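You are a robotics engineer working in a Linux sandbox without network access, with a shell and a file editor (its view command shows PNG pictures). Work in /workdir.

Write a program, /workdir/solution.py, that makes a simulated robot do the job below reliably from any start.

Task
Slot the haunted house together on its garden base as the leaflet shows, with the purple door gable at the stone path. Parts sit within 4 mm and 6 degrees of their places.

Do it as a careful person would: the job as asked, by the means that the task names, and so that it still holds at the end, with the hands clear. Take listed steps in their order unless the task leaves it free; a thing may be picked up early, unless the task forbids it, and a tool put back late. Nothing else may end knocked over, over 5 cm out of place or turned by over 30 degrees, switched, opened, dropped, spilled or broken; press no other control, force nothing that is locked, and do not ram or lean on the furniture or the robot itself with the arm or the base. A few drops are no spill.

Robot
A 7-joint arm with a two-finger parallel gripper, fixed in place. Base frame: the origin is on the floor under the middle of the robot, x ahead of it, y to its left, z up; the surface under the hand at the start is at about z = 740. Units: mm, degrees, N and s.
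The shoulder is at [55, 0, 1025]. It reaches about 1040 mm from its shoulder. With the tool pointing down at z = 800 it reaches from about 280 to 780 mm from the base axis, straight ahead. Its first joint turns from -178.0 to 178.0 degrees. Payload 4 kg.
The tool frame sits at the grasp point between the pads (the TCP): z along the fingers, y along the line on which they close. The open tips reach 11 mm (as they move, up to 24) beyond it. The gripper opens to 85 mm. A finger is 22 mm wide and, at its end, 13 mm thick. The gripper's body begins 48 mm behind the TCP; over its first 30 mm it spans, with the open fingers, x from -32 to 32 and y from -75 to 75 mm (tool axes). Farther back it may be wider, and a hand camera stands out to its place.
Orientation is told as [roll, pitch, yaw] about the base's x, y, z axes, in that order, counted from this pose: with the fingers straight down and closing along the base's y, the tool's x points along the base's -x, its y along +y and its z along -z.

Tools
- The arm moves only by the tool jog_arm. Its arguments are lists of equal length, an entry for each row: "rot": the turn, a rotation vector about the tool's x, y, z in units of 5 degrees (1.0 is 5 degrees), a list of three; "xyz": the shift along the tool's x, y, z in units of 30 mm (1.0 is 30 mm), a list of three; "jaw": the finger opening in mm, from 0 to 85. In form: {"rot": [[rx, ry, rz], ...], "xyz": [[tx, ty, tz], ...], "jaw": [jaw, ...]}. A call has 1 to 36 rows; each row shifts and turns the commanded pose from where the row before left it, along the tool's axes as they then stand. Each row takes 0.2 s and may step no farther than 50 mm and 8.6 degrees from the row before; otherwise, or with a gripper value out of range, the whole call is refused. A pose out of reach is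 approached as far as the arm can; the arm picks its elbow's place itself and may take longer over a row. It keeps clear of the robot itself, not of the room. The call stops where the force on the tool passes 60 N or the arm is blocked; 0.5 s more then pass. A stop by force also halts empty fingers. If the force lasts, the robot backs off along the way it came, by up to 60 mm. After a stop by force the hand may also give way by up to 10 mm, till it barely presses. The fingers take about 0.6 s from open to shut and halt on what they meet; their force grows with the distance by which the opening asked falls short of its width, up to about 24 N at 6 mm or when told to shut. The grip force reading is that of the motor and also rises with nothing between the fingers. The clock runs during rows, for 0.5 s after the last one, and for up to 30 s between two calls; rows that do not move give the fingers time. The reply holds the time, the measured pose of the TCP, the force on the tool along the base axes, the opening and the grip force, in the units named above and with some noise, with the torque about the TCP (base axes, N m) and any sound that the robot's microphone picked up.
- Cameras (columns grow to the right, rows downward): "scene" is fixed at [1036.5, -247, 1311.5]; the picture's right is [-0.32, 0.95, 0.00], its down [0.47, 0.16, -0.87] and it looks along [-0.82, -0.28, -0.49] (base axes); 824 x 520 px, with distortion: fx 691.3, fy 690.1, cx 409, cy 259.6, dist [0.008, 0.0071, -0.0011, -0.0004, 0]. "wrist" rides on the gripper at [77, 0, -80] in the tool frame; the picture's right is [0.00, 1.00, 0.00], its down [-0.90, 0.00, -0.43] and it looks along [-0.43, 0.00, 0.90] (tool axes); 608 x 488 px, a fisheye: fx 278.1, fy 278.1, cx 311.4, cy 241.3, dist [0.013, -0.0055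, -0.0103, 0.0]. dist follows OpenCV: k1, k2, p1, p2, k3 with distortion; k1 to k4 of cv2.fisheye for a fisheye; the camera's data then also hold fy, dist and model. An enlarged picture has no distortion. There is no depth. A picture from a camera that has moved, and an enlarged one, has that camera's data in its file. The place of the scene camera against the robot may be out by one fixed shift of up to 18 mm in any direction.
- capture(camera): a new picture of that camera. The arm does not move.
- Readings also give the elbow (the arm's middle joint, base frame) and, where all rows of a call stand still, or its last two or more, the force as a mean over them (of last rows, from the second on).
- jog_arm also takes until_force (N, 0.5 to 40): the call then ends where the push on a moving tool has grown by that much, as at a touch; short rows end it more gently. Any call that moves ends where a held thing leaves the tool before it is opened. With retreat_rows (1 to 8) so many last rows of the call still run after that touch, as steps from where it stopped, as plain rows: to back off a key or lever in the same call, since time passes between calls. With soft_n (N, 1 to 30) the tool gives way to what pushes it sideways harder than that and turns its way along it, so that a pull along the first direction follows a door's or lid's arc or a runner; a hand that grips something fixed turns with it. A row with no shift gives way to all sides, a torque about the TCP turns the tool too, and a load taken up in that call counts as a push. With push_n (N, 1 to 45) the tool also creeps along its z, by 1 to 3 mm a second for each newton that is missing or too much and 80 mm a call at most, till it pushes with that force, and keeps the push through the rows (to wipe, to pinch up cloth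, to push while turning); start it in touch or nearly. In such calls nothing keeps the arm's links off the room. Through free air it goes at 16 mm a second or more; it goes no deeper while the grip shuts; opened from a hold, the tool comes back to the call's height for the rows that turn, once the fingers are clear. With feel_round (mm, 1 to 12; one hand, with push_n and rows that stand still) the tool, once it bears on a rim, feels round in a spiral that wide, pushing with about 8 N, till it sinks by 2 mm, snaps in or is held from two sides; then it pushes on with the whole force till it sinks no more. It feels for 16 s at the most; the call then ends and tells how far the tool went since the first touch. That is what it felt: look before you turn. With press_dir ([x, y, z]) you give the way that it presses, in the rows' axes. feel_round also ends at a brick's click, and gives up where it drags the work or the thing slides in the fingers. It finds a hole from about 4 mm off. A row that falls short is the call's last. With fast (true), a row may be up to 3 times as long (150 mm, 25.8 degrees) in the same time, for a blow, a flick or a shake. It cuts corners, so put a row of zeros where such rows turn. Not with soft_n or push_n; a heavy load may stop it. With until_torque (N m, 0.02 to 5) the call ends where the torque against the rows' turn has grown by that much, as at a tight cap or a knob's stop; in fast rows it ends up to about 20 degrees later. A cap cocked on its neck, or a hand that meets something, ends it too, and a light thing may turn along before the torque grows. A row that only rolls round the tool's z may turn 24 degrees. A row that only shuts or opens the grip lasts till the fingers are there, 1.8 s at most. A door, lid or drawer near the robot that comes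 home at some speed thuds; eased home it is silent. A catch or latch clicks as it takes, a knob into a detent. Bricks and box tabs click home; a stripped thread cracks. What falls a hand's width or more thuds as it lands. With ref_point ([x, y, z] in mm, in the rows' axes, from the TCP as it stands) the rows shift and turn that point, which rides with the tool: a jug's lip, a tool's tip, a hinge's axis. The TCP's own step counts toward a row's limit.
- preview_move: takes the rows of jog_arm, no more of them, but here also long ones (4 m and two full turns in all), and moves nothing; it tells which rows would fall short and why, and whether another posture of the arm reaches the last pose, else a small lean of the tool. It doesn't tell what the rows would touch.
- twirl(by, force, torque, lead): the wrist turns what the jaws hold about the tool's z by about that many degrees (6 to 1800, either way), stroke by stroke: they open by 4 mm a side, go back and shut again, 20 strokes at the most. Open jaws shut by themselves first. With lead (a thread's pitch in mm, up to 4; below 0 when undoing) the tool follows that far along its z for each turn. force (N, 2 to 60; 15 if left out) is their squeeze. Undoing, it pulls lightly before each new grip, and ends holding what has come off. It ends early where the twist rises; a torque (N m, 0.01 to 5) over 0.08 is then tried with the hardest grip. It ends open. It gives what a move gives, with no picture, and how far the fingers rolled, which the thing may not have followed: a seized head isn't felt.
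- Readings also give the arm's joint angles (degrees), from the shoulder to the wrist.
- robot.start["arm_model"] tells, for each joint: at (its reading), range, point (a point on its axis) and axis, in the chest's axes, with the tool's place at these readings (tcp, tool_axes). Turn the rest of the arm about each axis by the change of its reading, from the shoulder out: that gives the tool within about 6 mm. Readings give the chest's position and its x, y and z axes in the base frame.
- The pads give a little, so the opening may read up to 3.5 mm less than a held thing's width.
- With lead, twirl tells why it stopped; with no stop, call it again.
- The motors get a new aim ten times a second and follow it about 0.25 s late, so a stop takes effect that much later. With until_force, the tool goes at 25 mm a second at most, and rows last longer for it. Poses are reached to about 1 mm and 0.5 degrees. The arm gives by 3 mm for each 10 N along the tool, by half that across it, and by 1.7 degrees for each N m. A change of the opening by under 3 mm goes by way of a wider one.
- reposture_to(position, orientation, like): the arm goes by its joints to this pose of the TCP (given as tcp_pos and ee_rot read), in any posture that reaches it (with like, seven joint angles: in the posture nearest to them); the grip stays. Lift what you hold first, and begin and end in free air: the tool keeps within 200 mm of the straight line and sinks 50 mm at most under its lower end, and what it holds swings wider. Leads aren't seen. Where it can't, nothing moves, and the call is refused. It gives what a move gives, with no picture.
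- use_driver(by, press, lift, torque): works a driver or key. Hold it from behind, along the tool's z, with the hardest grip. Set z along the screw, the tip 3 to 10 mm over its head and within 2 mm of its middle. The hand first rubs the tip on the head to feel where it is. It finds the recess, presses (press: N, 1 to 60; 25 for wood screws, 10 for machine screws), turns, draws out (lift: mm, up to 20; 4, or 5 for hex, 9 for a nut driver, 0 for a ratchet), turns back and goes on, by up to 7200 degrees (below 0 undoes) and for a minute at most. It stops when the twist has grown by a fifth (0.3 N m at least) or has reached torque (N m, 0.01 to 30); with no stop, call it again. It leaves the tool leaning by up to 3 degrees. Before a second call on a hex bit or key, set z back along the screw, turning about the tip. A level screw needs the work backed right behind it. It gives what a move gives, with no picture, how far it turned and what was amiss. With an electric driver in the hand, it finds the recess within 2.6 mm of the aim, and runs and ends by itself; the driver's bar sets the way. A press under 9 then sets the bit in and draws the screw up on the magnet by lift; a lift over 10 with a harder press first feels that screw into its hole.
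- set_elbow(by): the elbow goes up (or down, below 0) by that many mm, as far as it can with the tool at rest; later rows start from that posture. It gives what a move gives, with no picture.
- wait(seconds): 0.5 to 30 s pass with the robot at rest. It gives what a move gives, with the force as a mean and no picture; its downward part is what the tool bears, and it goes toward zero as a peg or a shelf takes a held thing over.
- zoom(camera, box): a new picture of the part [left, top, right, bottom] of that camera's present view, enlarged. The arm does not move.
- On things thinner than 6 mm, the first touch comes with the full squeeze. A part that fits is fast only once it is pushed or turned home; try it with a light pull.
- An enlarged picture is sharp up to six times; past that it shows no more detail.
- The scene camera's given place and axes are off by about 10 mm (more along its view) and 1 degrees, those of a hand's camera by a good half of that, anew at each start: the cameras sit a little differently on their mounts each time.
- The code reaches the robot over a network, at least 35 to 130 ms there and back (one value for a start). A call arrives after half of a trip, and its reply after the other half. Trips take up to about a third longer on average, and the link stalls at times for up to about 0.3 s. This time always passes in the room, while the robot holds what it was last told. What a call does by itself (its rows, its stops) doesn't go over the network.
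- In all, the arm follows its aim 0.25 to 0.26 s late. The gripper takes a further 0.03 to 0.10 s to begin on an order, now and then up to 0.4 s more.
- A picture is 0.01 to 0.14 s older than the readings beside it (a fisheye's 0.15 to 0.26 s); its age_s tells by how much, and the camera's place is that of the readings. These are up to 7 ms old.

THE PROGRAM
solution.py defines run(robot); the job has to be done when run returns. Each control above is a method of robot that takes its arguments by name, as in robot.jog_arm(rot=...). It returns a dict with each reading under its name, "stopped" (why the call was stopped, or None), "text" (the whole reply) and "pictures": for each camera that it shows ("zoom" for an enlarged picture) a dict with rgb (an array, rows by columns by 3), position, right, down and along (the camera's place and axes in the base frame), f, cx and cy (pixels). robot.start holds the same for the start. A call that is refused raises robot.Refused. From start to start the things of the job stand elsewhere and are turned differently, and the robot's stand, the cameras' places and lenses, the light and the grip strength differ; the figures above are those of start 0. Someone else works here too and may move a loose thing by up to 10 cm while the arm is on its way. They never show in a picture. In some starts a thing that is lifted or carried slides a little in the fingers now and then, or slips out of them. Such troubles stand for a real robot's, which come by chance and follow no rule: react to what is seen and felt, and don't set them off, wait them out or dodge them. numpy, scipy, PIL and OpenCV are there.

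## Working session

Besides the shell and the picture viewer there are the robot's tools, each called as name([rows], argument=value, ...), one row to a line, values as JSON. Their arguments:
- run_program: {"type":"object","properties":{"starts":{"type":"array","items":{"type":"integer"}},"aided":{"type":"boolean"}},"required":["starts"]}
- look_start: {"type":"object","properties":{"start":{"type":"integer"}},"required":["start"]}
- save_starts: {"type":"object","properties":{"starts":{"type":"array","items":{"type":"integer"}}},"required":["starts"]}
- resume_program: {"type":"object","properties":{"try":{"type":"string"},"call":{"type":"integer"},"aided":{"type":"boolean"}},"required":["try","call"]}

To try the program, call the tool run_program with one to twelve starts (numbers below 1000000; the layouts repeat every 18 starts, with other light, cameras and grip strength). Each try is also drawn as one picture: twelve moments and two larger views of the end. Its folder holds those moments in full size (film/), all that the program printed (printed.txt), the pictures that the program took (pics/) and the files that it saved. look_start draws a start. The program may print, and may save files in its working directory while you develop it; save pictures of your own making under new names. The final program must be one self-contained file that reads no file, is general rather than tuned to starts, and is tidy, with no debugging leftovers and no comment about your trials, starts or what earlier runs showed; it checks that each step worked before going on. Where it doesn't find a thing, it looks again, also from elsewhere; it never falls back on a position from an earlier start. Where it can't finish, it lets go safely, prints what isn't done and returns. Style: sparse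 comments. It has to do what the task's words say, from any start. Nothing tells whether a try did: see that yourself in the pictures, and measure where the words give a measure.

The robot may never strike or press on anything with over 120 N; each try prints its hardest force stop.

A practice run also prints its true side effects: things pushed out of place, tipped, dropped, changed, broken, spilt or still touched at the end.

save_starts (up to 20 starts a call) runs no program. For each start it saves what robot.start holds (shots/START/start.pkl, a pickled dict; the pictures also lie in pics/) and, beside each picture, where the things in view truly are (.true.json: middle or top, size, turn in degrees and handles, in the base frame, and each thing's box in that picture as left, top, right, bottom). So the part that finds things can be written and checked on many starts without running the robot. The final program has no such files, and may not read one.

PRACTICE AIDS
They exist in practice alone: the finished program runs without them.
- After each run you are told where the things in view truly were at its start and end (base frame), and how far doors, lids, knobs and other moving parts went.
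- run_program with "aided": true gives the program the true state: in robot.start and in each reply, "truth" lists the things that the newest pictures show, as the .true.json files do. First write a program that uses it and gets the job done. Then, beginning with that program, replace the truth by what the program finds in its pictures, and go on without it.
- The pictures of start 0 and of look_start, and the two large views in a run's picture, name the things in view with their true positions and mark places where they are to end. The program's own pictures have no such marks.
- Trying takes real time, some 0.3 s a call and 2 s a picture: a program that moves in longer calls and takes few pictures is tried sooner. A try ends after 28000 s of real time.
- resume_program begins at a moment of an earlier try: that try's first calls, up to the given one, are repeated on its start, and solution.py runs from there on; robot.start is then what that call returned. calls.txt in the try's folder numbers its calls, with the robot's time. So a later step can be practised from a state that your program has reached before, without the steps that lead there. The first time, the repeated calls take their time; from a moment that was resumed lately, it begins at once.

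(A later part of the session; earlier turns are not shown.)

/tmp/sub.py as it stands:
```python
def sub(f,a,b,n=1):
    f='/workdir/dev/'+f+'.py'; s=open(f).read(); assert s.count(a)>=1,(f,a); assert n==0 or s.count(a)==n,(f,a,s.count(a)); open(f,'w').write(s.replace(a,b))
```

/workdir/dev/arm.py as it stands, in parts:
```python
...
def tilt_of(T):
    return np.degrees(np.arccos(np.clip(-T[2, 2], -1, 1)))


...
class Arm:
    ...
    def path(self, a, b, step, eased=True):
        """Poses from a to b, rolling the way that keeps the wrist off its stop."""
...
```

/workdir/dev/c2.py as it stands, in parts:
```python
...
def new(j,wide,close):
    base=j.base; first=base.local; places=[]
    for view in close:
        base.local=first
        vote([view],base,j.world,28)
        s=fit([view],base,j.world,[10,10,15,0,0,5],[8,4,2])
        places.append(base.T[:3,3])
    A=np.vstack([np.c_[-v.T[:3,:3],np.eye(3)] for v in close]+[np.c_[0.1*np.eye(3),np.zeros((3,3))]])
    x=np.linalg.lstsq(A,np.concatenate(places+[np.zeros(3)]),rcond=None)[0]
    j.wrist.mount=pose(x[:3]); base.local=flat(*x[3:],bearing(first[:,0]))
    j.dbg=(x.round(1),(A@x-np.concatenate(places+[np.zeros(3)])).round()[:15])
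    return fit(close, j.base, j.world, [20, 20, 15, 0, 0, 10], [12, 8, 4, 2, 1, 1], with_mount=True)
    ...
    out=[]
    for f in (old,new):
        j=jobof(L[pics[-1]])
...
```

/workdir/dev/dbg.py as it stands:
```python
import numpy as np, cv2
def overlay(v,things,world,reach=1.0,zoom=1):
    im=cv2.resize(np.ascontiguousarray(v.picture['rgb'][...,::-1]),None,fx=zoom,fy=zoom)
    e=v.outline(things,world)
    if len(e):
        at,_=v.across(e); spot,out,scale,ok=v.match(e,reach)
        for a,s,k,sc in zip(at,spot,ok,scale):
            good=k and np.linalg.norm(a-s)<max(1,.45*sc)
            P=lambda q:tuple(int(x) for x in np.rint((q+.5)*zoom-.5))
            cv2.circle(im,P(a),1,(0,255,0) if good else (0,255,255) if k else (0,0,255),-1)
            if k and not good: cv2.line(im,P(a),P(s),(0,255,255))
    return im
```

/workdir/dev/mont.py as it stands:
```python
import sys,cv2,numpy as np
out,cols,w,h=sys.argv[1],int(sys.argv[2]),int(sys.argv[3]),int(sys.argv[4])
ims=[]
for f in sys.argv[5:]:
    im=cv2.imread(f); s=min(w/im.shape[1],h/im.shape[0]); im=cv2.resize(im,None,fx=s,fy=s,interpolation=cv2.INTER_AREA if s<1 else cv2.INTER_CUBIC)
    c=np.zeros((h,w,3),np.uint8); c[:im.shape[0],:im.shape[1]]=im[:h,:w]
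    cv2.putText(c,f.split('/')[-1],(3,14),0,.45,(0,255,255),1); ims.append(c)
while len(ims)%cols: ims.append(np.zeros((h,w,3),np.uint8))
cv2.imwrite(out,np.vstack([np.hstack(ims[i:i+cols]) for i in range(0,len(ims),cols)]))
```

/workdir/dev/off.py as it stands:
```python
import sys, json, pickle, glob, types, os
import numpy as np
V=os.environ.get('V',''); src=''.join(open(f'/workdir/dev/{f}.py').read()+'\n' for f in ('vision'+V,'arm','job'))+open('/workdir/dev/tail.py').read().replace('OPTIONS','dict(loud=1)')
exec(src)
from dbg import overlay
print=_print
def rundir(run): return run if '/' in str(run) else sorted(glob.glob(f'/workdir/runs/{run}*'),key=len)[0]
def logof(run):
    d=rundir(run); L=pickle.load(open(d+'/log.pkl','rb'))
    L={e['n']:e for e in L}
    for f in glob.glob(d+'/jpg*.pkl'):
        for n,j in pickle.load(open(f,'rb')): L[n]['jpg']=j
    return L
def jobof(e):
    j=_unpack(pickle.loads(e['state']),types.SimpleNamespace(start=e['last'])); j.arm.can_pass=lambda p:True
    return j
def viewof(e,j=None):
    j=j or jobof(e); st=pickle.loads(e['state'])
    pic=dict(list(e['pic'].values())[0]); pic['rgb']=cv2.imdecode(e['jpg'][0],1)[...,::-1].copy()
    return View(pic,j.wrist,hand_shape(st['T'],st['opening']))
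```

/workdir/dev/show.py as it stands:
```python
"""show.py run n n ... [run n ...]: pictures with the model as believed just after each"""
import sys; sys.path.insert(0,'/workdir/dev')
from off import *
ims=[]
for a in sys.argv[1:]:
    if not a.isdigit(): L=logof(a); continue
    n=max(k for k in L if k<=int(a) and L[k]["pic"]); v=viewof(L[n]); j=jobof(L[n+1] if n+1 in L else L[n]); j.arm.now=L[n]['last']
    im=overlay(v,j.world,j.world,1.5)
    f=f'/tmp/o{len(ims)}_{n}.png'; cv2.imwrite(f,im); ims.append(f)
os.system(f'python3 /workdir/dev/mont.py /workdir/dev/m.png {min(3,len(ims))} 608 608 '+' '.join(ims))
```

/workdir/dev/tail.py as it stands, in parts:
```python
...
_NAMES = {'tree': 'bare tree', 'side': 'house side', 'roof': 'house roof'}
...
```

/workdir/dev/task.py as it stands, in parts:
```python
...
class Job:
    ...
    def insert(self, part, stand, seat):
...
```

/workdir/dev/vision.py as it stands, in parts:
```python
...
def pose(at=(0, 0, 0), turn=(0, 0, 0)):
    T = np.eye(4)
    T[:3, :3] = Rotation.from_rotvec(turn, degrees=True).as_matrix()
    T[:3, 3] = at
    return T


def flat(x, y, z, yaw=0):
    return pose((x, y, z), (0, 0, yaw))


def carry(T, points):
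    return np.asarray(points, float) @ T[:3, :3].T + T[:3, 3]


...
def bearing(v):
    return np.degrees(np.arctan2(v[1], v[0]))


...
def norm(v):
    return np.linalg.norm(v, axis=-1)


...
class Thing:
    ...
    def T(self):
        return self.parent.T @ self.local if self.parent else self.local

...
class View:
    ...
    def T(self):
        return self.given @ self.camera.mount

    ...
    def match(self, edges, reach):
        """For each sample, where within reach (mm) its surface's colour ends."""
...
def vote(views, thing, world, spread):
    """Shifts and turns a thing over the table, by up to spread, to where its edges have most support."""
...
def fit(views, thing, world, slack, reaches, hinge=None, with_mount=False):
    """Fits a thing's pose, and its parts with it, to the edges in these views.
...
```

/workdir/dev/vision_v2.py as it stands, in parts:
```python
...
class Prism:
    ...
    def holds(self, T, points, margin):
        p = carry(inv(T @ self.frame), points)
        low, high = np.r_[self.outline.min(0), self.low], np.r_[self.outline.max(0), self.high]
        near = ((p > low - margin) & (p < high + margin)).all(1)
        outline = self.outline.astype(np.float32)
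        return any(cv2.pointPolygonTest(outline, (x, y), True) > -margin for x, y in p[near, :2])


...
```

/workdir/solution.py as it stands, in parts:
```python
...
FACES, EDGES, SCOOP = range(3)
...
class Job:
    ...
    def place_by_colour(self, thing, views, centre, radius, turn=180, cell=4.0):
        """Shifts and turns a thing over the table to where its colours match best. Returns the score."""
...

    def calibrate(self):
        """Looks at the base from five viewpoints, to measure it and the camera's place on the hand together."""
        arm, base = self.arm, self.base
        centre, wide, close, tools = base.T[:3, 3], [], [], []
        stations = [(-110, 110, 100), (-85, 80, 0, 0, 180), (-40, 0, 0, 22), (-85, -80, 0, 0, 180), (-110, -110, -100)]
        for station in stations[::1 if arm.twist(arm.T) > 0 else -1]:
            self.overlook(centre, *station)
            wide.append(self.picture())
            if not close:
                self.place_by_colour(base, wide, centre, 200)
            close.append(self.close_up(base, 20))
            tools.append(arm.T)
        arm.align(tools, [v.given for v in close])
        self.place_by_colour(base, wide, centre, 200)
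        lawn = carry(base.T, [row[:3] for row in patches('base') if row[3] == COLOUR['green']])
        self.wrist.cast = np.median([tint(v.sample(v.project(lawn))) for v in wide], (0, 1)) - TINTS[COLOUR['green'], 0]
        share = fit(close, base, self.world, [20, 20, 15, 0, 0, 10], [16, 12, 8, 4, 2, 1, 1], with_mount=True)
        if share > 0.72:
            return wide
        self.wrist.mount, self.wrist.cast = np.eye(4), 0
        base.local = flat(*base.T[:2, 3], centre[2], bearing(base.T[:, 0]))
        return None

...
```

```bash
cd /workdir; python3 - <<'EOF'
s=open('dev/c2.py').read()
s=s.replace("""    for view in close:
        base.local=first
        vote([view],base,j.world,28)
        s=fit([view],base,j.world,[10,10,15,0,0,5],[8,4,2])
""","""    for far,view in zip(wide,close):
        base.local=first
        j.place_by_colour(base,[far],first[:2,3],60,6)
        s=fit([view],base,j.world,[10,10,15,0,0,5],[12,8,4,2])
""").replace("for f in (old,new)","for f in (new,)")
open('dev/c2.py','w').write(s)
EOF
export OMP_NUM_THREADS=1; (python3 dev/c2.py 7 030 025 > /tmp/a1 &  python3 dev/c2.py 7 029 02[0-4] > /tmp/a2; wait); cat /tmp/a1 /tmp/a2 | cut -c1-250
```

```text
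/025_start150 0.83 [ 600.2 -369.6  755.9 -131.7] 2.7s [-6.  -1.7  4.4  1.  -1.   0.1] 
/025_start154 0.94 [ 188.3 -659.9  755.2  -90.7] 2.2s [ 2.1  0.4 -6.7 -0.2 -0.2 -0.7] 
/025_start155 0.94 [ 317.6 -607.8  755.3 -168.8] 2.2s [ 2.9  4.7 -0.8 -0.7  0.3  0.3] 
/025_start156 0.94 [ 313.2 -560.7  754.8 -177.7] 2.5s [ 7.1  0.4  1.3 -1.  -0.9 -0.4] 
/025_start157 0.95 [ 224.9 -607.4  755.6  173.7] 2.4s [17.3 16.2 -3.2  0.1  0.6 -0.1] 
/025_start158 0.96 [ 321.2 -602.5  755.    97.3] 2.6s [-12.3   7.5  15.1  -1.2  -1.1  -0.8] 
/025_start168 0.96 [ 601.2 -370.5  755.5 -131.8] 2.2s [ 11.7   7.8 -13.8  -0.    0.5   0.2] 
/025_start171 0.94 [ 574.3 -364.1  755.9 -132.8] 1.7s [ 1.9 14.4 12.   0.1 -0.6  0.6] 
/025_start177 0.96 [ 263.2 -655.1  755.6 -168.1] 1.8s [-4.6 -4.8  9.6  1.1 -0.7  0.4] 
/025_start178 0.95 [ 264.6 -668.9  755.4 -170.4] 1.9s [-10.5  12.6  -0.7   0.1   1.1  -0.1] 
/025_start179 0.94 [ 203.4 -653.2  754.8  174.1] 1.8s [ 5.2 -5.3  9.4  1.  -0.  -0.1] 
/025_start184 0.94 [ 218.7 -609.5  754.9 -172.3] 2.3s [ -0.7 -10.2  12.    0.   -0.8  -0.1] 
/030_start212 0.94 [ 321.7 -603.5  755.8   97.3] 2.0s [11.8 -6.3 -2.9 -0.8  0.4  1.3] 
/030_start230 0.86 [ 321.5 -604.2  755.8   97.3] 2.1s [  6.2   1.3 -11.7  -0.    1.4   0.7] 
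/030_start231 0.90 [ 262.  -655.2  755.3 -168.1] 1.8s [ 2.8 -0.6 10.5  0.1 -0.6 -0.1] 
/030_start232 0.89 [ 265.3 -670.1  755.7 -170.3] 1.6s [ -1.6   6.3 -15.3  -0.   -1.    1.8] 
/030_start233 0.94 [ 204.2 -652.3  755.   174.1] 2.4s [-1.2  4.7 28.1 -0.6 -0.2 -0.1] 
/030_start234 0.90 [ 325.1 -487.8  754.9  175.4] 2.0s [  7.5  -2.6 -22.2  -0.4   0.2   1.3] 
/030_start235 0.96 [ 378.7 -553.5  756.1   79.5] 1.8s [-15.4   2.2   3.9  -0.7   0.   -0.3] 
/030_start236 0.95 [ 276.8 -571.2  754.5    5.3] 2.3s [-4.5  0.   6.2  0.1  1.  -0.1] 
/030_start237 0.82 [ 366.2 -567.8  755.4 -177.7] 2.3s [-9.2 10.9 30.3 -0.7 -2.9  1. ] 
/030_start238 0.93 [ 218.6 -610.2  755.8 -172.3] 2.1s [10.3 -0.5  6.4  0.9 -0.4 -0.2] 
/030_start241 0.96 [ 313.9 -517.7  754.8   -5.2] 2.2s [10.7  4.7  3.9  1.   1.1  0.4] 
/030_start243 0.95 [ 575.  -362.5  755.5 -133. ] 2.5s [ 0.9  8.2 19.2 -0.7 -0.4 -0.1] 
/021_start122 0.95 [ 321.6 -604.7  756.1   97.3] 2.3s [-3.8 -7.1  0.9  1.  -0.6 -0.2] 
/021_start123 0.91 [ 261.6 -655.2  755.3 -168.1] 2.1s [ 2.9 -6.7 -1.3 -0.4  0.7  0.1] 
/021_start124 0.95 [ 266.5 -668.2  754.8 -170.4] 2.5s [ 6.4  1.8 20.6 -0.6 -0.3 -0. ] 
/021_start125 0.90 [ 205.6 -649.8  755.1  174.2] 2.5s [ 6.  -0.9 -9.5  0.4 -1.3 -1.1] 
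/021_start126 0.91 [ 325.  -488.2  755.1  175.3] 2.6s [17.6 15.4  9.1  0.6 -0.1 -0.2] 
/021_start127 0.96 [ 378.  -554.2  754.9   79.6] 2.5s [-20.8  10.6   4.   -1.4  -0.3  -1.1] 
/021_start128 0.91 [ 276.3 -570.3  754.6    5.4] 1.7s [ 6.8 11.5  9.1 -0.2  1.   0.4] 
/021_start129 0.91 [ 367.5 -566.5  755.3 -177.6] 2.2s [ 1.1  4.   7.1 -0.1 -0.1  0.9] 
/021_start130 0.94 [ 218.8 -609.1  755.3 -172.3] 1.6s [-3.4 -5.1 -8.3  0.7 -1.1  0.7] 
/021_start131 0.91 [ 221.7 -617.5  755.  -174.9] 2.0s [-2.9  4.9  5.1  0.2  0.7  0.1] 
/021_start132 0.95 [ 601.9 -368.7  755.5 -131.8] 1.6s [ 3.5 -3.2  7.1  0.8 -0.8  0.4] 
/021_start133 0.87 [ 315.3 -516.9  755.    -5.3] 2.2s [-1.4 -1.5 14.5  0.1 -1.   0.2] 
/023_start136 0.88 [ 188.2 -659.8  755.4  -90.6] 1.7s [  7.4 -13.4   3.2  -0.4   0.3   1.1] 
/023_start140 0.93 [ 320.4 -602.9  755.9   97.2] 1.8s [ 0.8  0.9 -6.5 -0.   0.9  1.2] 
/023_start141 0.94 [ 263.  -654.5  755.6 -168. ] 1.9s [-9.  -5.5 -6.2 -0.1 -0.  -0.7] 
/023_start142 0.94 [ 265.6 -669.8  756.  -170.2] 2.1s [-12.   -5.8  -3.3  -0.2  -1.1   1.9] 
/023_start143 0.95 [ 203.9 -650.8  755.7  174.1] 2.4s [ 4.2  0.   7.2 -1.1  0.6 -0.5] 
/023_start148 0.92 [ 220.2 -610.   756.3 -172.3] 1.6s [-1.1 -2.2 -5.9 -0.   0.2  0.8] 
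/023_start149 0.93 [ 221.2 -616.1  755.3 -174.8] 2.4s [-11.9  -0.1   3.    0.   -0.5  -0.9] 
/023_start159 0.92 [ 262.5 -656.7  755.  -168.2] 2.4s [ 2.6 -7.1 24.7 -1.   0.6 -0.8] 
/024_start144 0.96 [ 324.4 -486.8  755.7  175.3] 2.3s [-5.9  9.9 27.7 -0.3 -1.5  0.7] 
/024_start145 0.93 [ 378.6 -553.9  755.6   79.5] 2.3s [14.3  0.9  6.   0.2  0.4 -0.3] 
/024_start146 0.95 [ 277.1 -572.   754.9    5.3] 2.3s [ 0.1 -3.5  4.3  0.8  1.2  0.8] 
/024_start147 0.94 [ 368.7 -567.7  755.1 -177.6] 2.2s [ 4.7  6.2 13.9 -1.1  0.4  0.3] 
/024_start150 0.90 [ 600.2 -369.7  755.2 -131.8] 2.2s [-7.   6.4 11.1 -0.3 -0.5  1.3] 
/024_start151 0.95 [ 315.5 -517.9  755.5   -5.3] 1.8s [-2.5  2.2 17.2  1.2  0.2 -1.1] 
/024_start152 0.89 [ 310.2 -620.4  755.4  169.2] 2.2s [ 3.9 -1.8 18.9 -0.  -0.8 -0.1] 
/024_start153 0.91 [ 574.3 -363.7  754.8 -132.9] 2.3s [ 5.4  0.7  1.1 -0.  -1.1  0.2] 
/024_start160 0.95 [ 266.1 -668.1  755.3 -170.3] 1.8s [ 3.3  5.4  4.9  0.5 -0.3 -0.6] 
/024_start161 0.95 [ 205.  -651.3  755.3  174.3] 2.2s [18.4 -8.2  9.5  0.3 -1.1 -0.7] 
/024_start166 0.94 [ 218.4 -609.   754.8 -172.2] 1.8s [-1.  -0.2  1.2 -1.8 -0.2  0.8] 
/024_start167 0.92 [ 221.1 -618.5  754.9 -174.9] 1.8s [ 3.  -1.5 10.  -0.5  0.3 -0.6] 
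/029_start212 0.95 [ 321.7 -603.5  755.8   97.2] 1.9s [-0.4 17.9 -0.3  1.  -0.7  0.2] 
/029_start213 0.91 [ 261.1 -655.7  755.1 -168.2] 2.3s [  3.2   8.7 -19.2  -1.4   1.   -0.1] 
/029_start214 0.87 [ 265.5 -668.5  755.3 -170.3] 1.8s [ 4.3  0.7 20.9 -1.4  0.6 -0. ] 
/029_start215 0.83 [ 204.6 -650.8  755.2  174.2] 2.5s [-3.1  2.2  8.4  0.1  0.1  1.4] 
/029_start216 0.91 [ 324.3 -486.4  755.5  175.3] 1.5s [ 3.1 -2.3  4.7  0.1  0.3 -0.4] 
/029_start217 0.94 [ 377.8 -551.7  755.2   79.5] 2.1s [-0.5  6.1  1.4  0.2  1.1 -0.7] 
/029_start218 0.93 [ 276.6 -572.4  755.4    5.4] 1.6s [11.5  9.6  2.1 -0.3  0.5  1.1] 
/029_start219 0.90 [ 368.8 -566.8  754.9 -177.5] 1.5s [-5.8 -1.2 12.1 -0.9  0.5  0.5] 
/029_start220 0.96 [ 219.8 -609.8  755.4 -172.2] 2.5s [ 1.1  3.6 10.6  1.8 -2.   0.1] 
/029_start221 0.96 [ 221.1 -617.7  755.3 -174.9] 2.0s [11.2 -7.2 15.2 -0.3  0.3  0.1] 
/029_start226 0.94 [ 188.6 -660.2  755.2  -90.7] 1.8s [-4.2  1.6 -5.   0.3  0.9 -0.3] 
/029_start227 0.96 [ 317.3 -608.9  755.9 -168.8] 2.3s [ 5.3  3.1 12.4  0.2  1.7  1.2] 
```

```bash
cd /workdir; python3 - <<'EOF'
exec(open('/tmp/sub.py').read())
sub('job',"""        share = fit(close, base, self.world, [20, 20, 15, 0, 0, 10], [16, 12, 8, 4, 2, 1, 1], with_mount=True)
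""","""        self.reconcile(wide, close)
        share = fit(close, base, self.world, [20, 20, 15, 0, 0, 10], [12, 8, 4, 2, 1, 1], with_mount=True)
""")
sub('job',"""    def calibrate(self):
""","""    def reconcile(self, wide, close):
        \"\"\"Measures the base from each viewpoint alone, and shifts the camera on the hand till they agree.\"\"\"
        base, first, places = self.base, self.base.local, []
        for far, near in zip(wide, close):
            base.local = first
            self.place_by_colour(base, [far], first[:2, 3], 60, 6)
            fit([near], base, self.world, [10, 10, 15, 0, 0, 5], [12, 8, 4, 2])
            places.append(base.T[:3, 3])
        A = np.vstack([np.c_[-view.T[:3, :3], np.eye(3)] for view in close] + [np.c_[0.1 * np.eye(3), np.zeros((3, 3))]])
        x = np.linalg.lstsq(A, np.concatenate(places + [np.zeros(3)]), rcond=None)[0]
        self.wrist.mount, base.local = pose(x[:3]), flat(*x[3:], bearing(first[:, 0]))

    def calibrate(self):
""")
EOF
grep -n "door gable" -A22 runs/030_start231/dbg.txt | sed -n 1,90p | cut -c1-200
```

```text
31:[53 113s] plan door gable cost 504 stage 1>0 on base way 0 4 at [ 3. 93.] tilt 32 32 stretch 760 648 twist 73 84
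32-[53 113s] slide rack [-15.7  35.8   0. ] [ -0. -37.  25.   0.   0.  90.]
33-[55 119s]   relocate rack 0.92 [ 0.35 -0.09  0.    0.    0.   -0.07]
34-[57 123s]   relocate rack 0.85 [ 0.43 -0.1   0.    0.    0.   -0.01]
35-[62 139s]   relocate rack 0.30 [-0.37 -0.99  0.    0.    0.   -1.92]
36-[63 139s] find rack 0.49 0.86 [ 485.6 -541.4  755.3   -0.    -0.  -163. ]
37:[63 139s] plan door gable cost 76 stage 1>0 on base way 0 4 at [ 3. 93.] tilt 32 32 stretch 727 648 twist 71 84
38-[65 147s]   relocate rack 0.87 [ 0.35 -0.6   0.    0.    0.   -0.12]
39-[67 149s]   relocate rack 0.90 [-0.15  0.15  0.    0.    0.    0.02]
40-[71 156s]   at grip False [-0.62  0.13  1.09  0.02 -0.3   0.12] [-0.6, -0.2, -0.5]
41-[72 157s]   grip 4.0 21.2 [1.1, -0.1, 0.6]
42-[73 157s]   hold 0.93 [0.35 0.93] [-0.65 -0.23  0.08 -0.02  0.11  0.01]
43-[73 157s]      truth: est-true [-0.1 -0.7 -0.6] tilt est/true 0.2 0 
44-[75 159s]   hold 0.93 [0.35 0.93 0.93 0.93 0.93 0.93 0.42 0.41 0.31 0.17 0.18 0.18 0.16 0.2  0.2  0.2 ] [-0.1   0.06 -0.01 -0.01 -0.17 -0.  ]
45-[75 159s]      truth: est-true [-0.4  0.  -0.9] tilt est/true 0.1 0 
46-[77 166s]   relocate base 0.93 [-0.38  0.05  0.    0.    0.   -0.02]
47-[79 172s]   relocate base 0.90 [ 0.   -0.36  0.    0.    0.   -0.03]
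48-[80 172s]   hold 0.86 [0.35 0.68 0.68 0.86 0.73 0.77 0.75 0.75 0.31 0.28 0.27 0.1  0.12 0.1  0.1  0.13] [ 1.18  0.4  -0.89 -0.05  0.36  0.  ]
49-[80 172s]      truth: est-true [ 1.6 -0.3  4.4] tilt est/true 0.1 2 <<<<<
50-[89 184s]   entry [ 1.03  0.21 16.39] [ 0.25  0.   -0.26]
51-[90 185s]   down True [ 2.41 -1.35 16.47] [-0.3, 0.6, 1.0]
52-[91 185s]   relocate base 0.93 [ 0.7  -0.89  0.    0.    0.    0.14]
53-[92 185s]   hold 0.67 [0.35 0.23 0.54 0.67 0.66 0.62 0.66 0.39 0.37 0.37 0.34 0.08 0.12 0.08 0.06 0.06] [-1.09  0.27 -3.87 -0.07 -0.14 -0.16]
54-[92 185s]      truth: est-true [ 0.1 -0.1  0.9] tilt est/true 0.7 3 <<<<<
55-[92 185s]   seated True [ 0.83 -0.25 12.59]
56-[94 190s]   relocate base 0.94 [-0.1  -0.36  0.    0.    0.    0.04]
57-[95 190s]   hold 0.69 [0.35 0.47 0.52 0.69 0.69 0.65 0.67 0.45 0.38 0.36 0.28 0.1  0.16 0.14 0.2  0.13] [ 0.07 -0.26  0.31 -0.   -0.05  0.15]
58-[95 190s]      truth: est-true [1.  0.4 2. ] tilt est/true 1.0 3 <<<<<
59-[99 197s]   entry [-0.05 -0.29 14.04] [ 0.26 -0.08  0.1 ]
--
101:[136 247s] Setback: the door gable would not go in
102-[138 251s]   relocate rack 0.88 [-1.03 -0.82  0.    0.    0.    0.36]
103-[140 257s]   relocate rack 0.88 [ 0.32 -0.26  0.    0.    0.    0.01]
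104-[141 257s]   hold 0.67 [0.35 0.32 0.49 0.67 0.61 0.61 0.6  0.59 0.53 0.35 0.32 0.24 0.12 0.2  0.23 0.08] [ 1.46  0.18  3.74 -0.02 -0.21 -0.2 ]
105-[141 257s]      truth: est-true [ 3.   0.7 11.9] tilt est/true 0.3 5 <<<<<
106-[142 262s]   entry [ 0.49 -0.24 23.55] [ 0.16 -0.26  0.09]
107-[143 263s]   down True [ 0.66 -0.45 23.45] [-0.3, 0.3, 0.2]
108-[144 263s]   relocate rack 0.90 [ 0.05 -0.3   0.    0.    0.    0.05]
109-[145 263s]   hold 0.62 [0.35 0.32 0.34 0.41 0.51 0.62 0.62 0.52 0.51 0.29 0.29 0.13 0.05 0.17 0.2  0.16] [ -1.33  -0.39 -10.5    0.17   0.11   0.12]
110-[145 263s]      truth: est-true [ 1.3 -0.3  2.3] tilt est/true 0.3 5 <<<<<
111-[145 263s]   seated True [-0.86 -0.2  12.96]
112-[147 268s]   relocate rack 0.89 [-0.49 -0.51  0.    0.    0.    0.1 ]
113-[148 268s]   hold 0.63 [0.35 0.24 0.24 0.43 0.57 0.63 0.59 0.63 0.42 0.35 0.34 0.33 0.09 0.22 0.23 0.19] [-0.68  0.04 -2.32 -0.04  0.31  0.03]
114-[148 268s]      truth: est-true [ 0.3 -0.2 -0.5] tilt est/true 0.3 5 <<<<<
115-[152 275s]   entry [-0.28 -0.05 15.05] [0.29 0.15 0.09]
116-[153 277s]   down True [ 0.83  0.14 10.65] [0.4, -0.5, 1.1]
117-[154 277s]   relocate rack 0.89 [ 0.15 -0.28  0.    0.    0.   -0.02]
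118-[155 277s]   hold 0.63 [0.35 0.24 0.42 0.51 0.63 0.62 0.6  0.6  0.34 0.35 0.36 0.29 0.1  0.22 0.26 0.13] [ 0.59  0.08  4.69 -0.05 -0.32 -0.04]
119-[155 277s]      truth: est-true [1.5 0.2 4.6] tilt est/true 0.3 5 <<<<<
120-[155 277s]   seated True [ 1.89  0.37 15.32]
121-[157 282s]   relocate rack 0.88 [ 0.17 -0.1   0.    0.    0.    0.08]
122-[158 282s]   hold 0.62 [0.35 0.24 0.24 0.45 0.54 0.62 0.59 0.58 0.58 0.34 0.34 0.33 0.13 0.21 0.22 0.26] [-0.1  -0.07 -2.51  0.1   0.04 -0.01]
123-[158 282s]      truth: est-true [ 0.9 -0.2  2. ] tilt est/true 0.2 5 <<<<<
--
157:[192 328s] Setting the door gable down: the door gable would not go in
158:[206 360s] hunt door gable 0.72+0.23 0.38+0.05 0.29+0.03 0.30+0.01 0.34+-0.00 0.29+-0.00 0.23+-0.01 0.28+-0.01 0.07+0.23 0.33+0.23
159:[214 387s] inspect door gable 0.87 [ 510.1 -598.4  822. ] [[0.3, -0.95, 0.0], [0.0, 0.0, 1.0]]
160-[214 387s]      truth: est-true [-0.3  0.2 -1.2] tilt est/true 0.1 0 
161-[215 387s]     preview would fall short: row 1, 2, 3, 4, 5, 6, 7, 8, 9, 10, 11, 12, 13, 14 (row 1: joint 4 at its end (1 is at the shoulder); short by 3.0 mm and 3.0 degrees
162-[216 387s]     preview would fall short: row 1, 2, 3, 4, 5, 6, 7, 8, 9, 10, 11, 12, 13, 14 (row 1: joint 4 at its end (1 is at the shoulder); short by 8.0 mm and 9.0 degrees
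163-[217 387s]     preview every row is in reach
164:[217 387s] plan door gable cost 62 stage 2>0 on base way 0 4 at [ 4. 93.] tilt 40 40 stretch 711 650 twist 71 84
165-[219 402s]   at grip False [-0.12 -0.14 -0.59 -0.01 -0.03  0.02] [-0.2, 0.2, -0.6]
166-[220 403s]   grip 4.1 21.6 [-0.8, -0.2, 0.1]
167-[221 403s]   hold 0.93 [0.35 0.93] [-0.2  -0.51  0.07  0.04  0.24  0.01]
168-[221 403s]      truth: est-true [-0.7 -0.4 -1.1] tilt est/true 0.2 0 
169-[223 405s]   hold 0.93 [0.35 0.52 0.93 0.93 0.93 0.93 0.55 0.56 0.42 0.24 0.24 0.26 0.2  0.17 0.19] [ 0.27  0.25 -0.46 -0.15  0.05 -0.06]
170-[223 405s]      truth: est-true [-0.5 -0.7 -1.6] tilt est/true 0.2 0 
171-[225 411s]   relocate base 0.89 [ 0.78 -0.79  0.    0.    0.   -0.02]
172-[227 418s]   relocate base 0.94 [ 0.44 -0.39  0.    0.    0.   -0.09]
173-[228 418s]   hold 0.93 [0.35 0.56 0.93 0.93 0.93 0.93 0.51 0.5  0.42 0.38 0.25 0.31 0.28 0.29 0.22] [ 0.08 -0.55  0.06  0.09 -0.1   0.08]
174-[228 418s]      truth: est-true [-0.7 -0.2 -1.1] tilt est/true 0.4 1 
175-[231 424s]   entry [ 0.61  0.37 14.13] [ 0.06 -0.18 -0.07]
176-[232 427s]   down True [ 0.35  0.34 -0.16] [0.0, 0.3, 0.7]
177-[233 427s]   relocate base 0.93 [ 0.24  0.6   0.    0.    0.   -0.06]
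178-[234 427s]   hold 0.93 [0.35 0.56 0.93 0.93 0.93 0.93 0.57 0.56 0.42 0.41 0.27 0.19 0.24 0.24 0.25] [-0.1   0.62 -0.3  -0.07  0.12 -0.14]
179-[234 427s]      truth: est-true [-0.3 -0.1 -1.1] tilt est/true 0.1 0 
180-[234 427s]   seated True [-0.19  0.21 -0.45]
181-[238 436s]   relocate base 0.90 [-0.12  0.66  0.    0.    0.    0.13]
182-[239 436s]   check 0.92 [ 0.25 -0.01  0.08 -0.07  0.1  -0.1 ]
183-[239 436s] plan side cost 5 stage 1>0 on base way 0 4 at [ 0. 66.] tilt 0 0 stretch 489 681 twist 88 -2
184-[239 436s] plan side cost 4 stage 1>0 on base way 0 4 at [ 0. 66.] tilt 0 0 stretch 691 681 twist 69 -2
185-[241 440s]   relocate rack 0.89 [ 1.09 -0.67  0.    0.    0.   -0.01]
186-[243 445s]   relocate rack 0.88 [0.03 0.28 0.   0.   0.   0.01]
```

```bash
cd /workdir; grep -c "<<<<<" runs/02[1-9]*/dbg.txt runs/030*/dbg.txt | grep -v ":0" | tr '\n' ' '; echo; grep -n "door gable" -A30 runs/030_start234/dbg.txt | sed -n 1,45p | cut -c1-200
```

```text
runs/021_start122/dbg.txt:3 runs/021_start123/dbg.txt:4 runs/021_start124/dbg.txt:1 runs/021_start127/dbg.txt:1 runs/021_start128/dbg.txt:1 runs/021_start130/dbg.txt:5 runs/021_start132/dbg.txt:1 runs/021_start133/dbg.txt:5 runs/022_start123/dbg.txt:36 runs/023_start136/dbg.txt:7 runs/023_start140/dbg.txt:2 runs/023_start141/dbg.txt:6 runs/023_start142/dbg.txt:1 runs/023_start148/dbg.txt:11 runs/023_start149/dbg.txt:8 runs/024_start144/dbg.txt:4 runs/024_start145/dbg.txt:10 runs/024_start150/dbg.txt:1 runs/024_start151/dbg.txt:2 runs/024_start160/dbg.txt:3 runs/024_start166/dbg.txt:2 runs/025_start150/dbg.txt:1 runs/025_start154/dbg.txt:18 runs/025_start156/dbg.txt:8 runs/025_start157/dbg.txt:3 runs/025_start158/dbg.txt:7 runs/025_start168/dbg.txt:8 runs/025_start171/dbg.txt:12 runs/025_start177/dbg.txt:11 runs/025_start178/dbg.txt:16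 runs/025_start179/dbg.txt:12 runs/025_start184/dbg.txt:6 runs/029_start212/dbg.txt:3 runs/029_start216/dbg.txt:6 runs/029_start217/dbg.txt:2 runs/029_start218/dbg.txt:5 runs/029_start219/dbg.txt:3 runs/029_start220/dbg.txt:1 runs/029_start226/dbg.txt:6 runs/030_start212/dbg.txt:5 runs/030_start230/dbg.txt:3 runs/030_start231/dbg.txt:34 runs/030_start232/dbg.txt:5 runs/030_start233/dbg.txt:5 runs/030_start234/dbg.txt:29 runs/030_start235/dbg.txt:4 runs/030_start236/dbg.txt:3 runs/030_start237/dbg.txt:10 runs/030_start238/dbg.txt:1 runs/030_start243/dbg.txt:16 
26:[40 81s] plan door gable cost 61 stage 1>0 on base way 0 4 at [ 3. 93.] tilt 28 28 stretch 720 491 twist 75 54
27-[42 86s]   relocate rack 0.91 [ 0.54 -0.15  0.    0.    0.    0.02]
28-[44 88s]   relocate rack 0.89 [-0.2   0.16  0.    0.    0.   -0.01]
29-[46 92s]   at grip False [-0.06 -0.79  0.53  0.05 -0.2   0.29] [0.0, 0.4, 0.3]
30-[47 93s]   grip 4.0 19.1 [0.7, 0.1, 0.7]
31-[48 93s]   hold 0.94 [0.35 0.94] [-0.21  0.32  0.04  0.01  0.06 -0.04]
32-[48 93s]      truth: est-true [-0.3  0.2 -0.6] tilt est/true 0.1 0 
33-[50 95s]   hold 0.94 [0.35 0.93 0.94 0.94 0.94 0.94 0.79 0.69 0.38 0.35 0.22 0.17 0.06 0.03 0.01 0.02] [ 0.22 -0.01  0.55 -0.04 -0.1   0.05]
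34-[50 95s]      truth: est-true [-0.5 -0.2 -0.7] tilt est/true 0.3 0 
35-[52 102s]   relocate base 0.93 [0.14 0.2  0.   0.   0.   0.05]
36-[54 108s]   relocate base 0.93 [ 0.12  0.26  0.    0.    0.   -0.01]
37-[55 108s]   hold 0.91 [0.35 0.49 0.91 0.91 0.87 0.76 0.68 0.67 0.47 0.25 0.23 0.15 0.15 0.16 0.18 0.04] [ 0.49  0.31 -1.1  -0.11  0.01 -0.02]
38-[55 108s]      truth: est-true [1.3 0.5 5. ] tilt est/true 0.3 2 <<<<<
39-[56 111s]   entry [-1.08  0.13 17.08] [-0.14 -0.23  0.03]
40-[57 112s]   down True [-0.99  0.24 17.08] [-0.6, -0.2, 0.9]
41-[58 112s]   relocate base 0.93 [-0.02 -0.16  0.    0.    0.    0.  ]
42-[59 112s]   hold 0.90 [0.35 0.7  0.9  0.87 0.87 0.7  0.71 0.67 0.49 0.21 0.2  0.19 0.17 0.06 0.11 0.1 ] [-0.24 -0.24  0.89  0.01 -0.19  0.09]
43-[59 112s]      truth: est-true [ 0.7 -0.   6.3] tilt est/true 0.4 2 <<<<<
44-[59 112s]   seated True [-0.86  0.17 17.97]
45-[61 116s]   relocate base 0.93 [-0.14 -0.13  0.    0.    0.    0.02]
46-[62 116s]   hold 0.87 [0.35 0.67 0.87 0.87 0.87 0.74 0.71 0.65 0.48 0.21 0.2  0.18 0.15 0.15 0.1  0.08] [ 0.23 -0.06 -0.67  0.05  0.01  0.01]
47-[62 116s]      truth: est-true [1.6 0.6 6. ] tilt est/true 0.4 2 <<<<<
48-[63 120s]   entry [-0.94  0.04 17.4 ] [ 0.09 -0.31  0.12]
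49-[64 121s]   down True [-0.63 -0.08 17.4 ] [0.3, -1.2, 0.8]
50-[65 121s]   relocate base 0.92 [ 0.04  0.19  0.    0.    0.   -0.  ]
51-[66 121s]   hold 0.90 [0.35 0.64 0.82 0.9  0.9  0.73 0.7  0.67 0.42 0.19 0.17 0.18 0.16 0.14 0.12 0.11] [ 0.01  0.02 -0.78  0.09  0.35 -0.08]
52-[66 121s]      truth: est-true [0.7 0.5 5. ] tilt est/true 0.2 3 <<<<<
53-[66 121s]   seated True [-1.29 -0.09 16.63]
54-[68 125s]   relocate base 0.93 [ 0.21 -0.41  0.    0.    0.    0.02]
55-[69 125s]   hold 0.91 [0.35 0.68 0.87 0.91 0.91 0.74 0.69 0.67 0.51 0.2  0.18 0.17 0.17 0.15 0.12 0.16] [ 0.02 -0.09  0.23  0.   -0.27  0.05]
56-[69 125s]      truth: est-true [1.3 0.7 5.8] tilt est/true 0.1 3 <<<<<
--
90:[95 159s] Setback: the door gable would not go in
91-[97 163s]   relocate rack 0.84 [-0.4  -1.23  0.    0.    0.   -0.02]
92-[99 169s]   relocate rack 0.83 [ 0.54 -0.26  0.    0.    0.   -0.03]
93-[100 169s]   hold 0.80 [0.35 0.56 0.8  0.8  0.8  0.67 0.67 0.46 0.37 0.25 0.23 0.21 0.15 0.16 0.15 0.14] [ 0.    0.02  0.73 -0.06 -0.12  0.02]
94-[100 169s]      truth: est-true [ 1.3 -0.   5.4] tilt est/true 0.3 3 <<<<<
95-[109 180s]   entry [-0.47  0.68 16.92] [0.04 0.32 0.09]
96-[110 182s]   down True [ 1.14 -0.71 16.49] [0.1, -0.2, -0.1]
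97-[111 182s]   relocate rack 0.90 [-0.97 -1.53  0.    0.    0.    0.15]
98-[112 182s]   hold 0.80 [0.35 0.68 0.8  0.8  0.8  0.68 0.66 0.45 0.3  0.19 0.15 0.14 0.01 0.17 0.16 0.09] [-0.15 -0.29 -0.07  0.   -0.02  0.16]
99-[112 182s]      truth: est-true [0.9 0.2 5.8] tilt est/true 0.4 2 <<<<<
100-[112 182s]   seated True [ 2.19  0.53 16.42]
101-[114 186s]   relocate rack 0.90 [ 0.19 -0.21  0.    0.    0.   -0.03]
102-[115 186s]   hold 0.79 [0.35 0.51 0.79 0.79 0.68 0.67 0.6  0.43 0.37 0.3  0.22 0.15 0.19 0.12 0.12 0.13] [ 0.22  0.41  0.07 -0.09 -0.04 -0.15]
```

```bash
cd /workdir; OMP_NUM_THREADS=1 python3 dev/show.py 030_start231 75 80 92 141 145 228
```

```text
(no output)
```

View /workdir/dev/m.png

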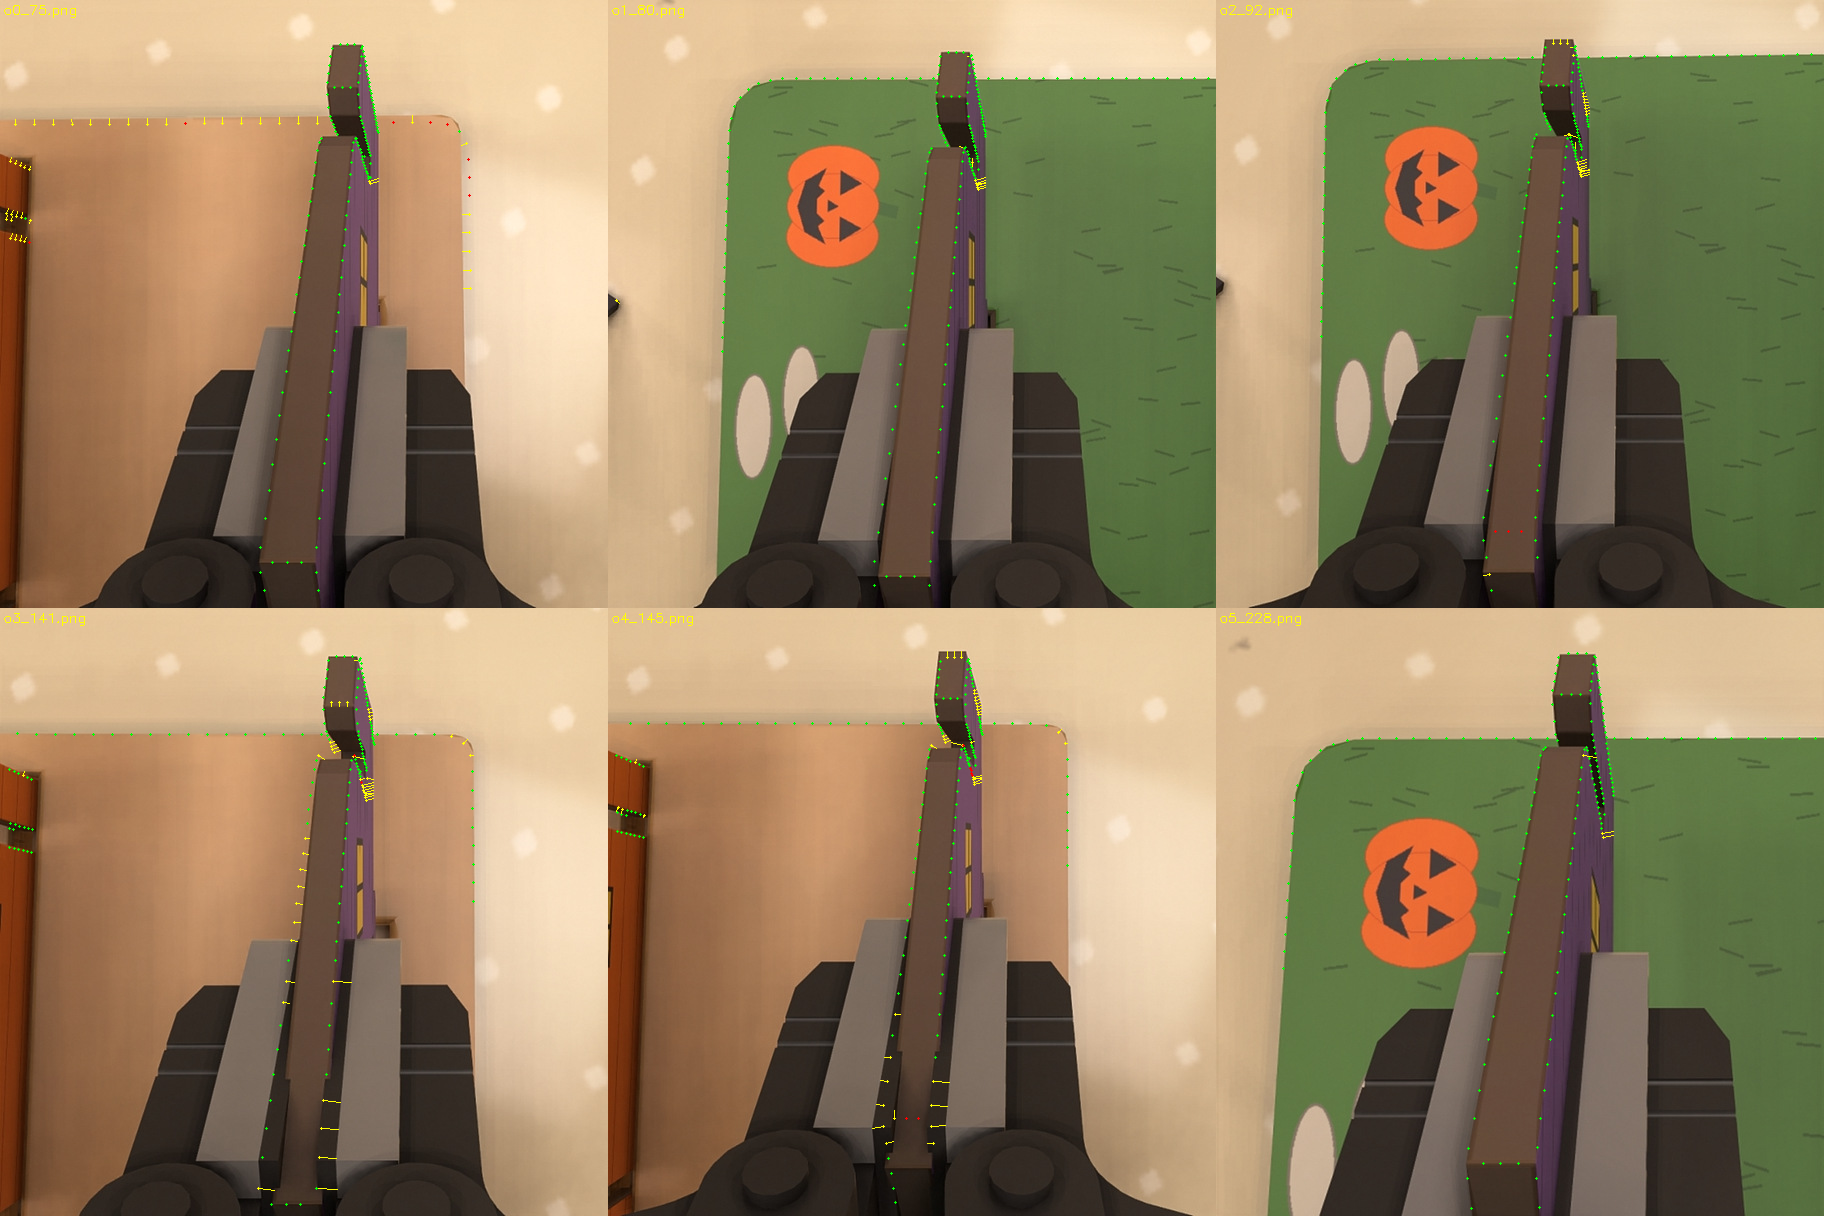

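```bash
cd /workdir; cat > dev/k1.py <<'EOF'
"""caches measure_hold cases"""
import sys,re; sys.path.insert(0,'/workdir/dev')
from off import *
cases=[]
for d in sorted(glob.glob('/workdir/runs/02[1-9]*')+glob.glob('/workdir/runs/03*')):
    if not os.path.exists(d+'/jpg0.pkl'): continue
    L=logof(d); txt=open(d+'/dbg.txt').read().split('\n')
    for a,b in zip(txt,txt[1:]):
        m=re.match(r'\[(\d+) \d+s\]   hold ([\d.]+) \[([^\]]*)\]',a)
        if not m or 'truth' not in b: continue
        n=int(m[1]); e=L[n]
        if not e['pic'] or not e['truth']: continue
        try: j=jobof(e)
        except Exception as x: continue
        if not j.held or j.grasp.way==EDGES: continue
        p=j.held; mid=carry(p.T,p.middle)
        ts=[t for t in e['truth'] if t['name']==_NAMES.get(p.kind,p.kind)]
        t=min(ts,key=lambda t:norm(mid-t['centre']))
        moved=len(m[3].split())>3
        cases.append(dict(run=d[-12:],n=n,e={k:e[k] for k in ('state','last','pic','jpg')},t=t,moved=moved,kind=p.kind,way=j.grasp.way,lean=round(tilt_of(j.arm.T)),flag='<<<<<' in b,line=b))
pickle.dump(cases,open('/tmp/holds.pkl','wb'))
import collections
print(len(cases),collections.Counter((c['kind'],c['way'],c['moved'],c['flag']) for c in cases))
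for k,v in sorted(collections.Counter((c['run'],c['kind'],c['lean'],c['way']) for c in cases if c['flag'] and c['kind']!='roof').items()): print(k,v)
EOF
OMP_NUM_THREADS=1 python3 dev/k1.py
```

```text
Traceback (most recent call last):
  File "/workdir/dev/k1.py", line 17, in <module>
    ts=[t for t in e['truth'] if t['name']==_NAMES.get(p.kind,p.kind)]
                                            ^^^^^^
NameError: name '_NAMES' is not defined
```

```bash
cd /workdir; sed -i 's/^from off import \*/from off import *\nfrom off import _NAMES/' dev/k1.py; OMP_NUM_THREADS=1 python3 dev/k1.py
```

```text
1546 Counter({('window gable', 0, True, False): 204, ('side', 0, True, False): 189, ('door gable', 0, True, False): 150, ('ghost', 0, True, False): 104, ('tree', 0, True, False): 97, ('window gable', 0, False, False): 89, ('roof', 0, True, False): 87, ('window gable', 0, True, True): 86, ('door gable', 0, True, True): 80, ('side', 0, False, False): 76, ('door gable', 0, False, False): 72, ('door gable', 2, True, True): 57, ('ghost', 0, False, False): 38, ('tree', 0, False, False): 37, ('roof', 0, False, False): 35, ('window gable', 2, True, True): 34, ('ghost', 2, True, False): 19, ('door gable', 2, True, False): 18, ('tree', 2, True, False): 16, ('ghost', 2, True, True): 13, ('window gable', 2, True, False): 12, ('side', 2, True, False): 11, ('tree', 2, True, True): 10, ('side', 0, True, True): 7, ('ghost', 0, True, True): 2, ('tree', 0, True, True): 2, ('side', 2, True, True): 1})
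('021_start122', 'window gable', 0, 0) 3
('021_start123', 'window gable', 20, 0) 1
('021_start123', 'window gable', 50, 2) 1
('021_start124', 'window gable', 16, 0) 1
('021_start127', 'window gable', 0, 0) 1
('021_start128', 'door gable', 0, 0) 1
('021_start130', 'door gable', 12, 0) 2
('021_start130', 'door gable', 13, 0) 1
('021_start130', 'window gable', 0, 0) 1
('021_start130', 'window gable', 1, 0) 1
('021_start132', 'window gable', 4, 0) 1
('021_start133', 'side', 0, 0) 2
('021_start133', 'window gable', 0, 0) 3
('022_start123', 'window gable', 32, 0) 19
('022_start123', 'window gable', 52, 0) 16
('023_start136', 'door gable', 1, 2) 2
('023_start136', 'door gable', 50, 2) 2
('023_start140', 'door gable', 0, 2) 1
('023_start141', 'window gable', 0, 2) 1
('023_start141', 'window gable', 1, 2) 1
('023_start141', 'window gable', 50, 2) 2
('023_start142', 'window gable', 16, 0) 1
('023_start148', 'door gable', 0, 2) 1
('023_start148', 'door gable', 1, 2) 1
('023_start148', 'door gable', 50, 2) 2
('023_start148', 'window gable', 0, 0) 2
('023_start148', 'window gable', 1, 0) 4
('023_start149', 'window gable', 0, 2) 1
('023_start149', 'window gable', 1, 2) 1
('023_start149', 'window gable', 50, 2) 2
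('024_start144', 'window gable', 1, 2) 1
('024_start144', 'window gable', 50, 2) 2
('024_start145', 'door gable', 1, 2) 6
('024_start145', 'door gable', 50, 2) 1
('024_start145', 'window gable', 0, 0) 2
('024_start151', 'door gable', 1, 2) 1
('024_start160', 'door gable', 50, 2) 2
('024_start166', 'door gable', 0, 2) 1
('025_start150', 'window gable', 42, 0) 1
('025_start154', 'door gable', 0, 2) 6
('025_start154', 'door gable', 1, 2) 3
('025_start154', 'door gable', 4, 0) 1
('025_start154', 'door gable', 50, 2) 2
('025_start154', 'window gable', 0, 2) 2
('025_start154', 'window gable', 50, 2) 2
('025_start156', 'door gable', 44, 0) 8
('025_start157', 'door gable', 50, 2) 2
('025_start158', 'door gable', 0, 2) 1
('025_start158', 'door gable', 1, 2) 1
('025_start158', 'door gable', 12, 0) 1
('025_start158', 'door gable', 50, 2) 2
('025_start158', 'window gable', 0, 0) 1
('025_start168', 'window gable', 0, 2) 2
('025_start168', 'window gable', 1, 2) 2
('025_start168', 'window gable', 50, 2) 2
('025_start171', 'door gable', 4, 0) 1
('025_start171', 'door gable', 5, 0) 1
('025_start171', 'window gable', 1, 2) 7
('025_start171', 'window gable', 50, 2) 2
('025_start177', 'door gable', 0, 2) 1
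('025_start177', 'door gable', 1, 2) 1
('025_start177', 'door gable', 50, 2) 2
('025_start177', 'window gable', 1, 2) 2
('025_start177', 'window gable', 50, 2) 1
('025_start178', 'window gable', 23, 0) 1
('025_start178', 'window gable', 24, 0) 13
('025_start178', 'window gable', 27, 0) 2
('025_start179', 'door gable', 0, 2) 8
('025_start179', 'door gable', 1, 2) 1
('025_start179', 'door gable', 50, 2) 2
('025_start184', 'door gable', 0, 2) 1
('025_start184', 'door gable', 1, 2) 2
('025_start184', 'door gable', 50, 2) 2
('029_start212', 'window gable', 0, 0) 3
('029_start216', 'door gable', 28, 0) 6
('029_start217', 'door gable', 16, 0) 1
('029_start217', 'side', 4, 0) 1
('029_start218', 'door gable', 0, 0) 1
('029_start218', 'ghost', 50, 2) 2
('029_start218', 'window gable', 0, 0) 1
('029_start219', 'door gable', 12, 0) 3
('029_start220', 'window gable', 0, 0) 1
('029_start226', 'door gable', 4, 0) 2
('029_start226', 'ghost', 8, 0) 1
('029_start226', 'tree', 12, 0) 1
('029_start226', 'window gable', 0, 0) 2
('030_start212', 'window gable', 0, 0) 3
('030_start230', 'ghost', 50, 2) 1
('030_start230', 'window gable', 0, 0) 1
('030_start231', 'door gable', 31, 0) 6
('030_start231', 'door gable', 32, 0) 18
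('030_start231', 'ghost', 0, 2) 1
('030_start231', 'tree', 50, 2) 2
('030_start232', 'tree', 0, 2) 2
('030_start232', 'tree', 50, 2) 2
('030_start233', 'ghost', 32, 0) 1
('030_start234', 'door gable', 27, 0) 8
('030_start234', 'door gable', 28, 0) 16
('030_start234', 'side', 0, 0) 1
('030_start234', 'tree', 0, 0) 1
('030_start235', 'ghost', 1, 2) 1
('030_start235', 'side', 50, 2) 1
('030_start236', 'window gable', 0, 0) 1
('030_start237', 'door gable', 12, 0) 3
('030_start237', 'ghost', 50, 2) 1
('030_start237', 'tree', 0, 2) 2
('030_start237', 'tree', 50, 2) 2
('030_start243', 'ghost', 0, 2) 5
('030_start243', 'ghost', 50, 2) 2
('030_start243', 'side', 0, 0) 2
('030_start243', 'side', 1, 0) 1
```

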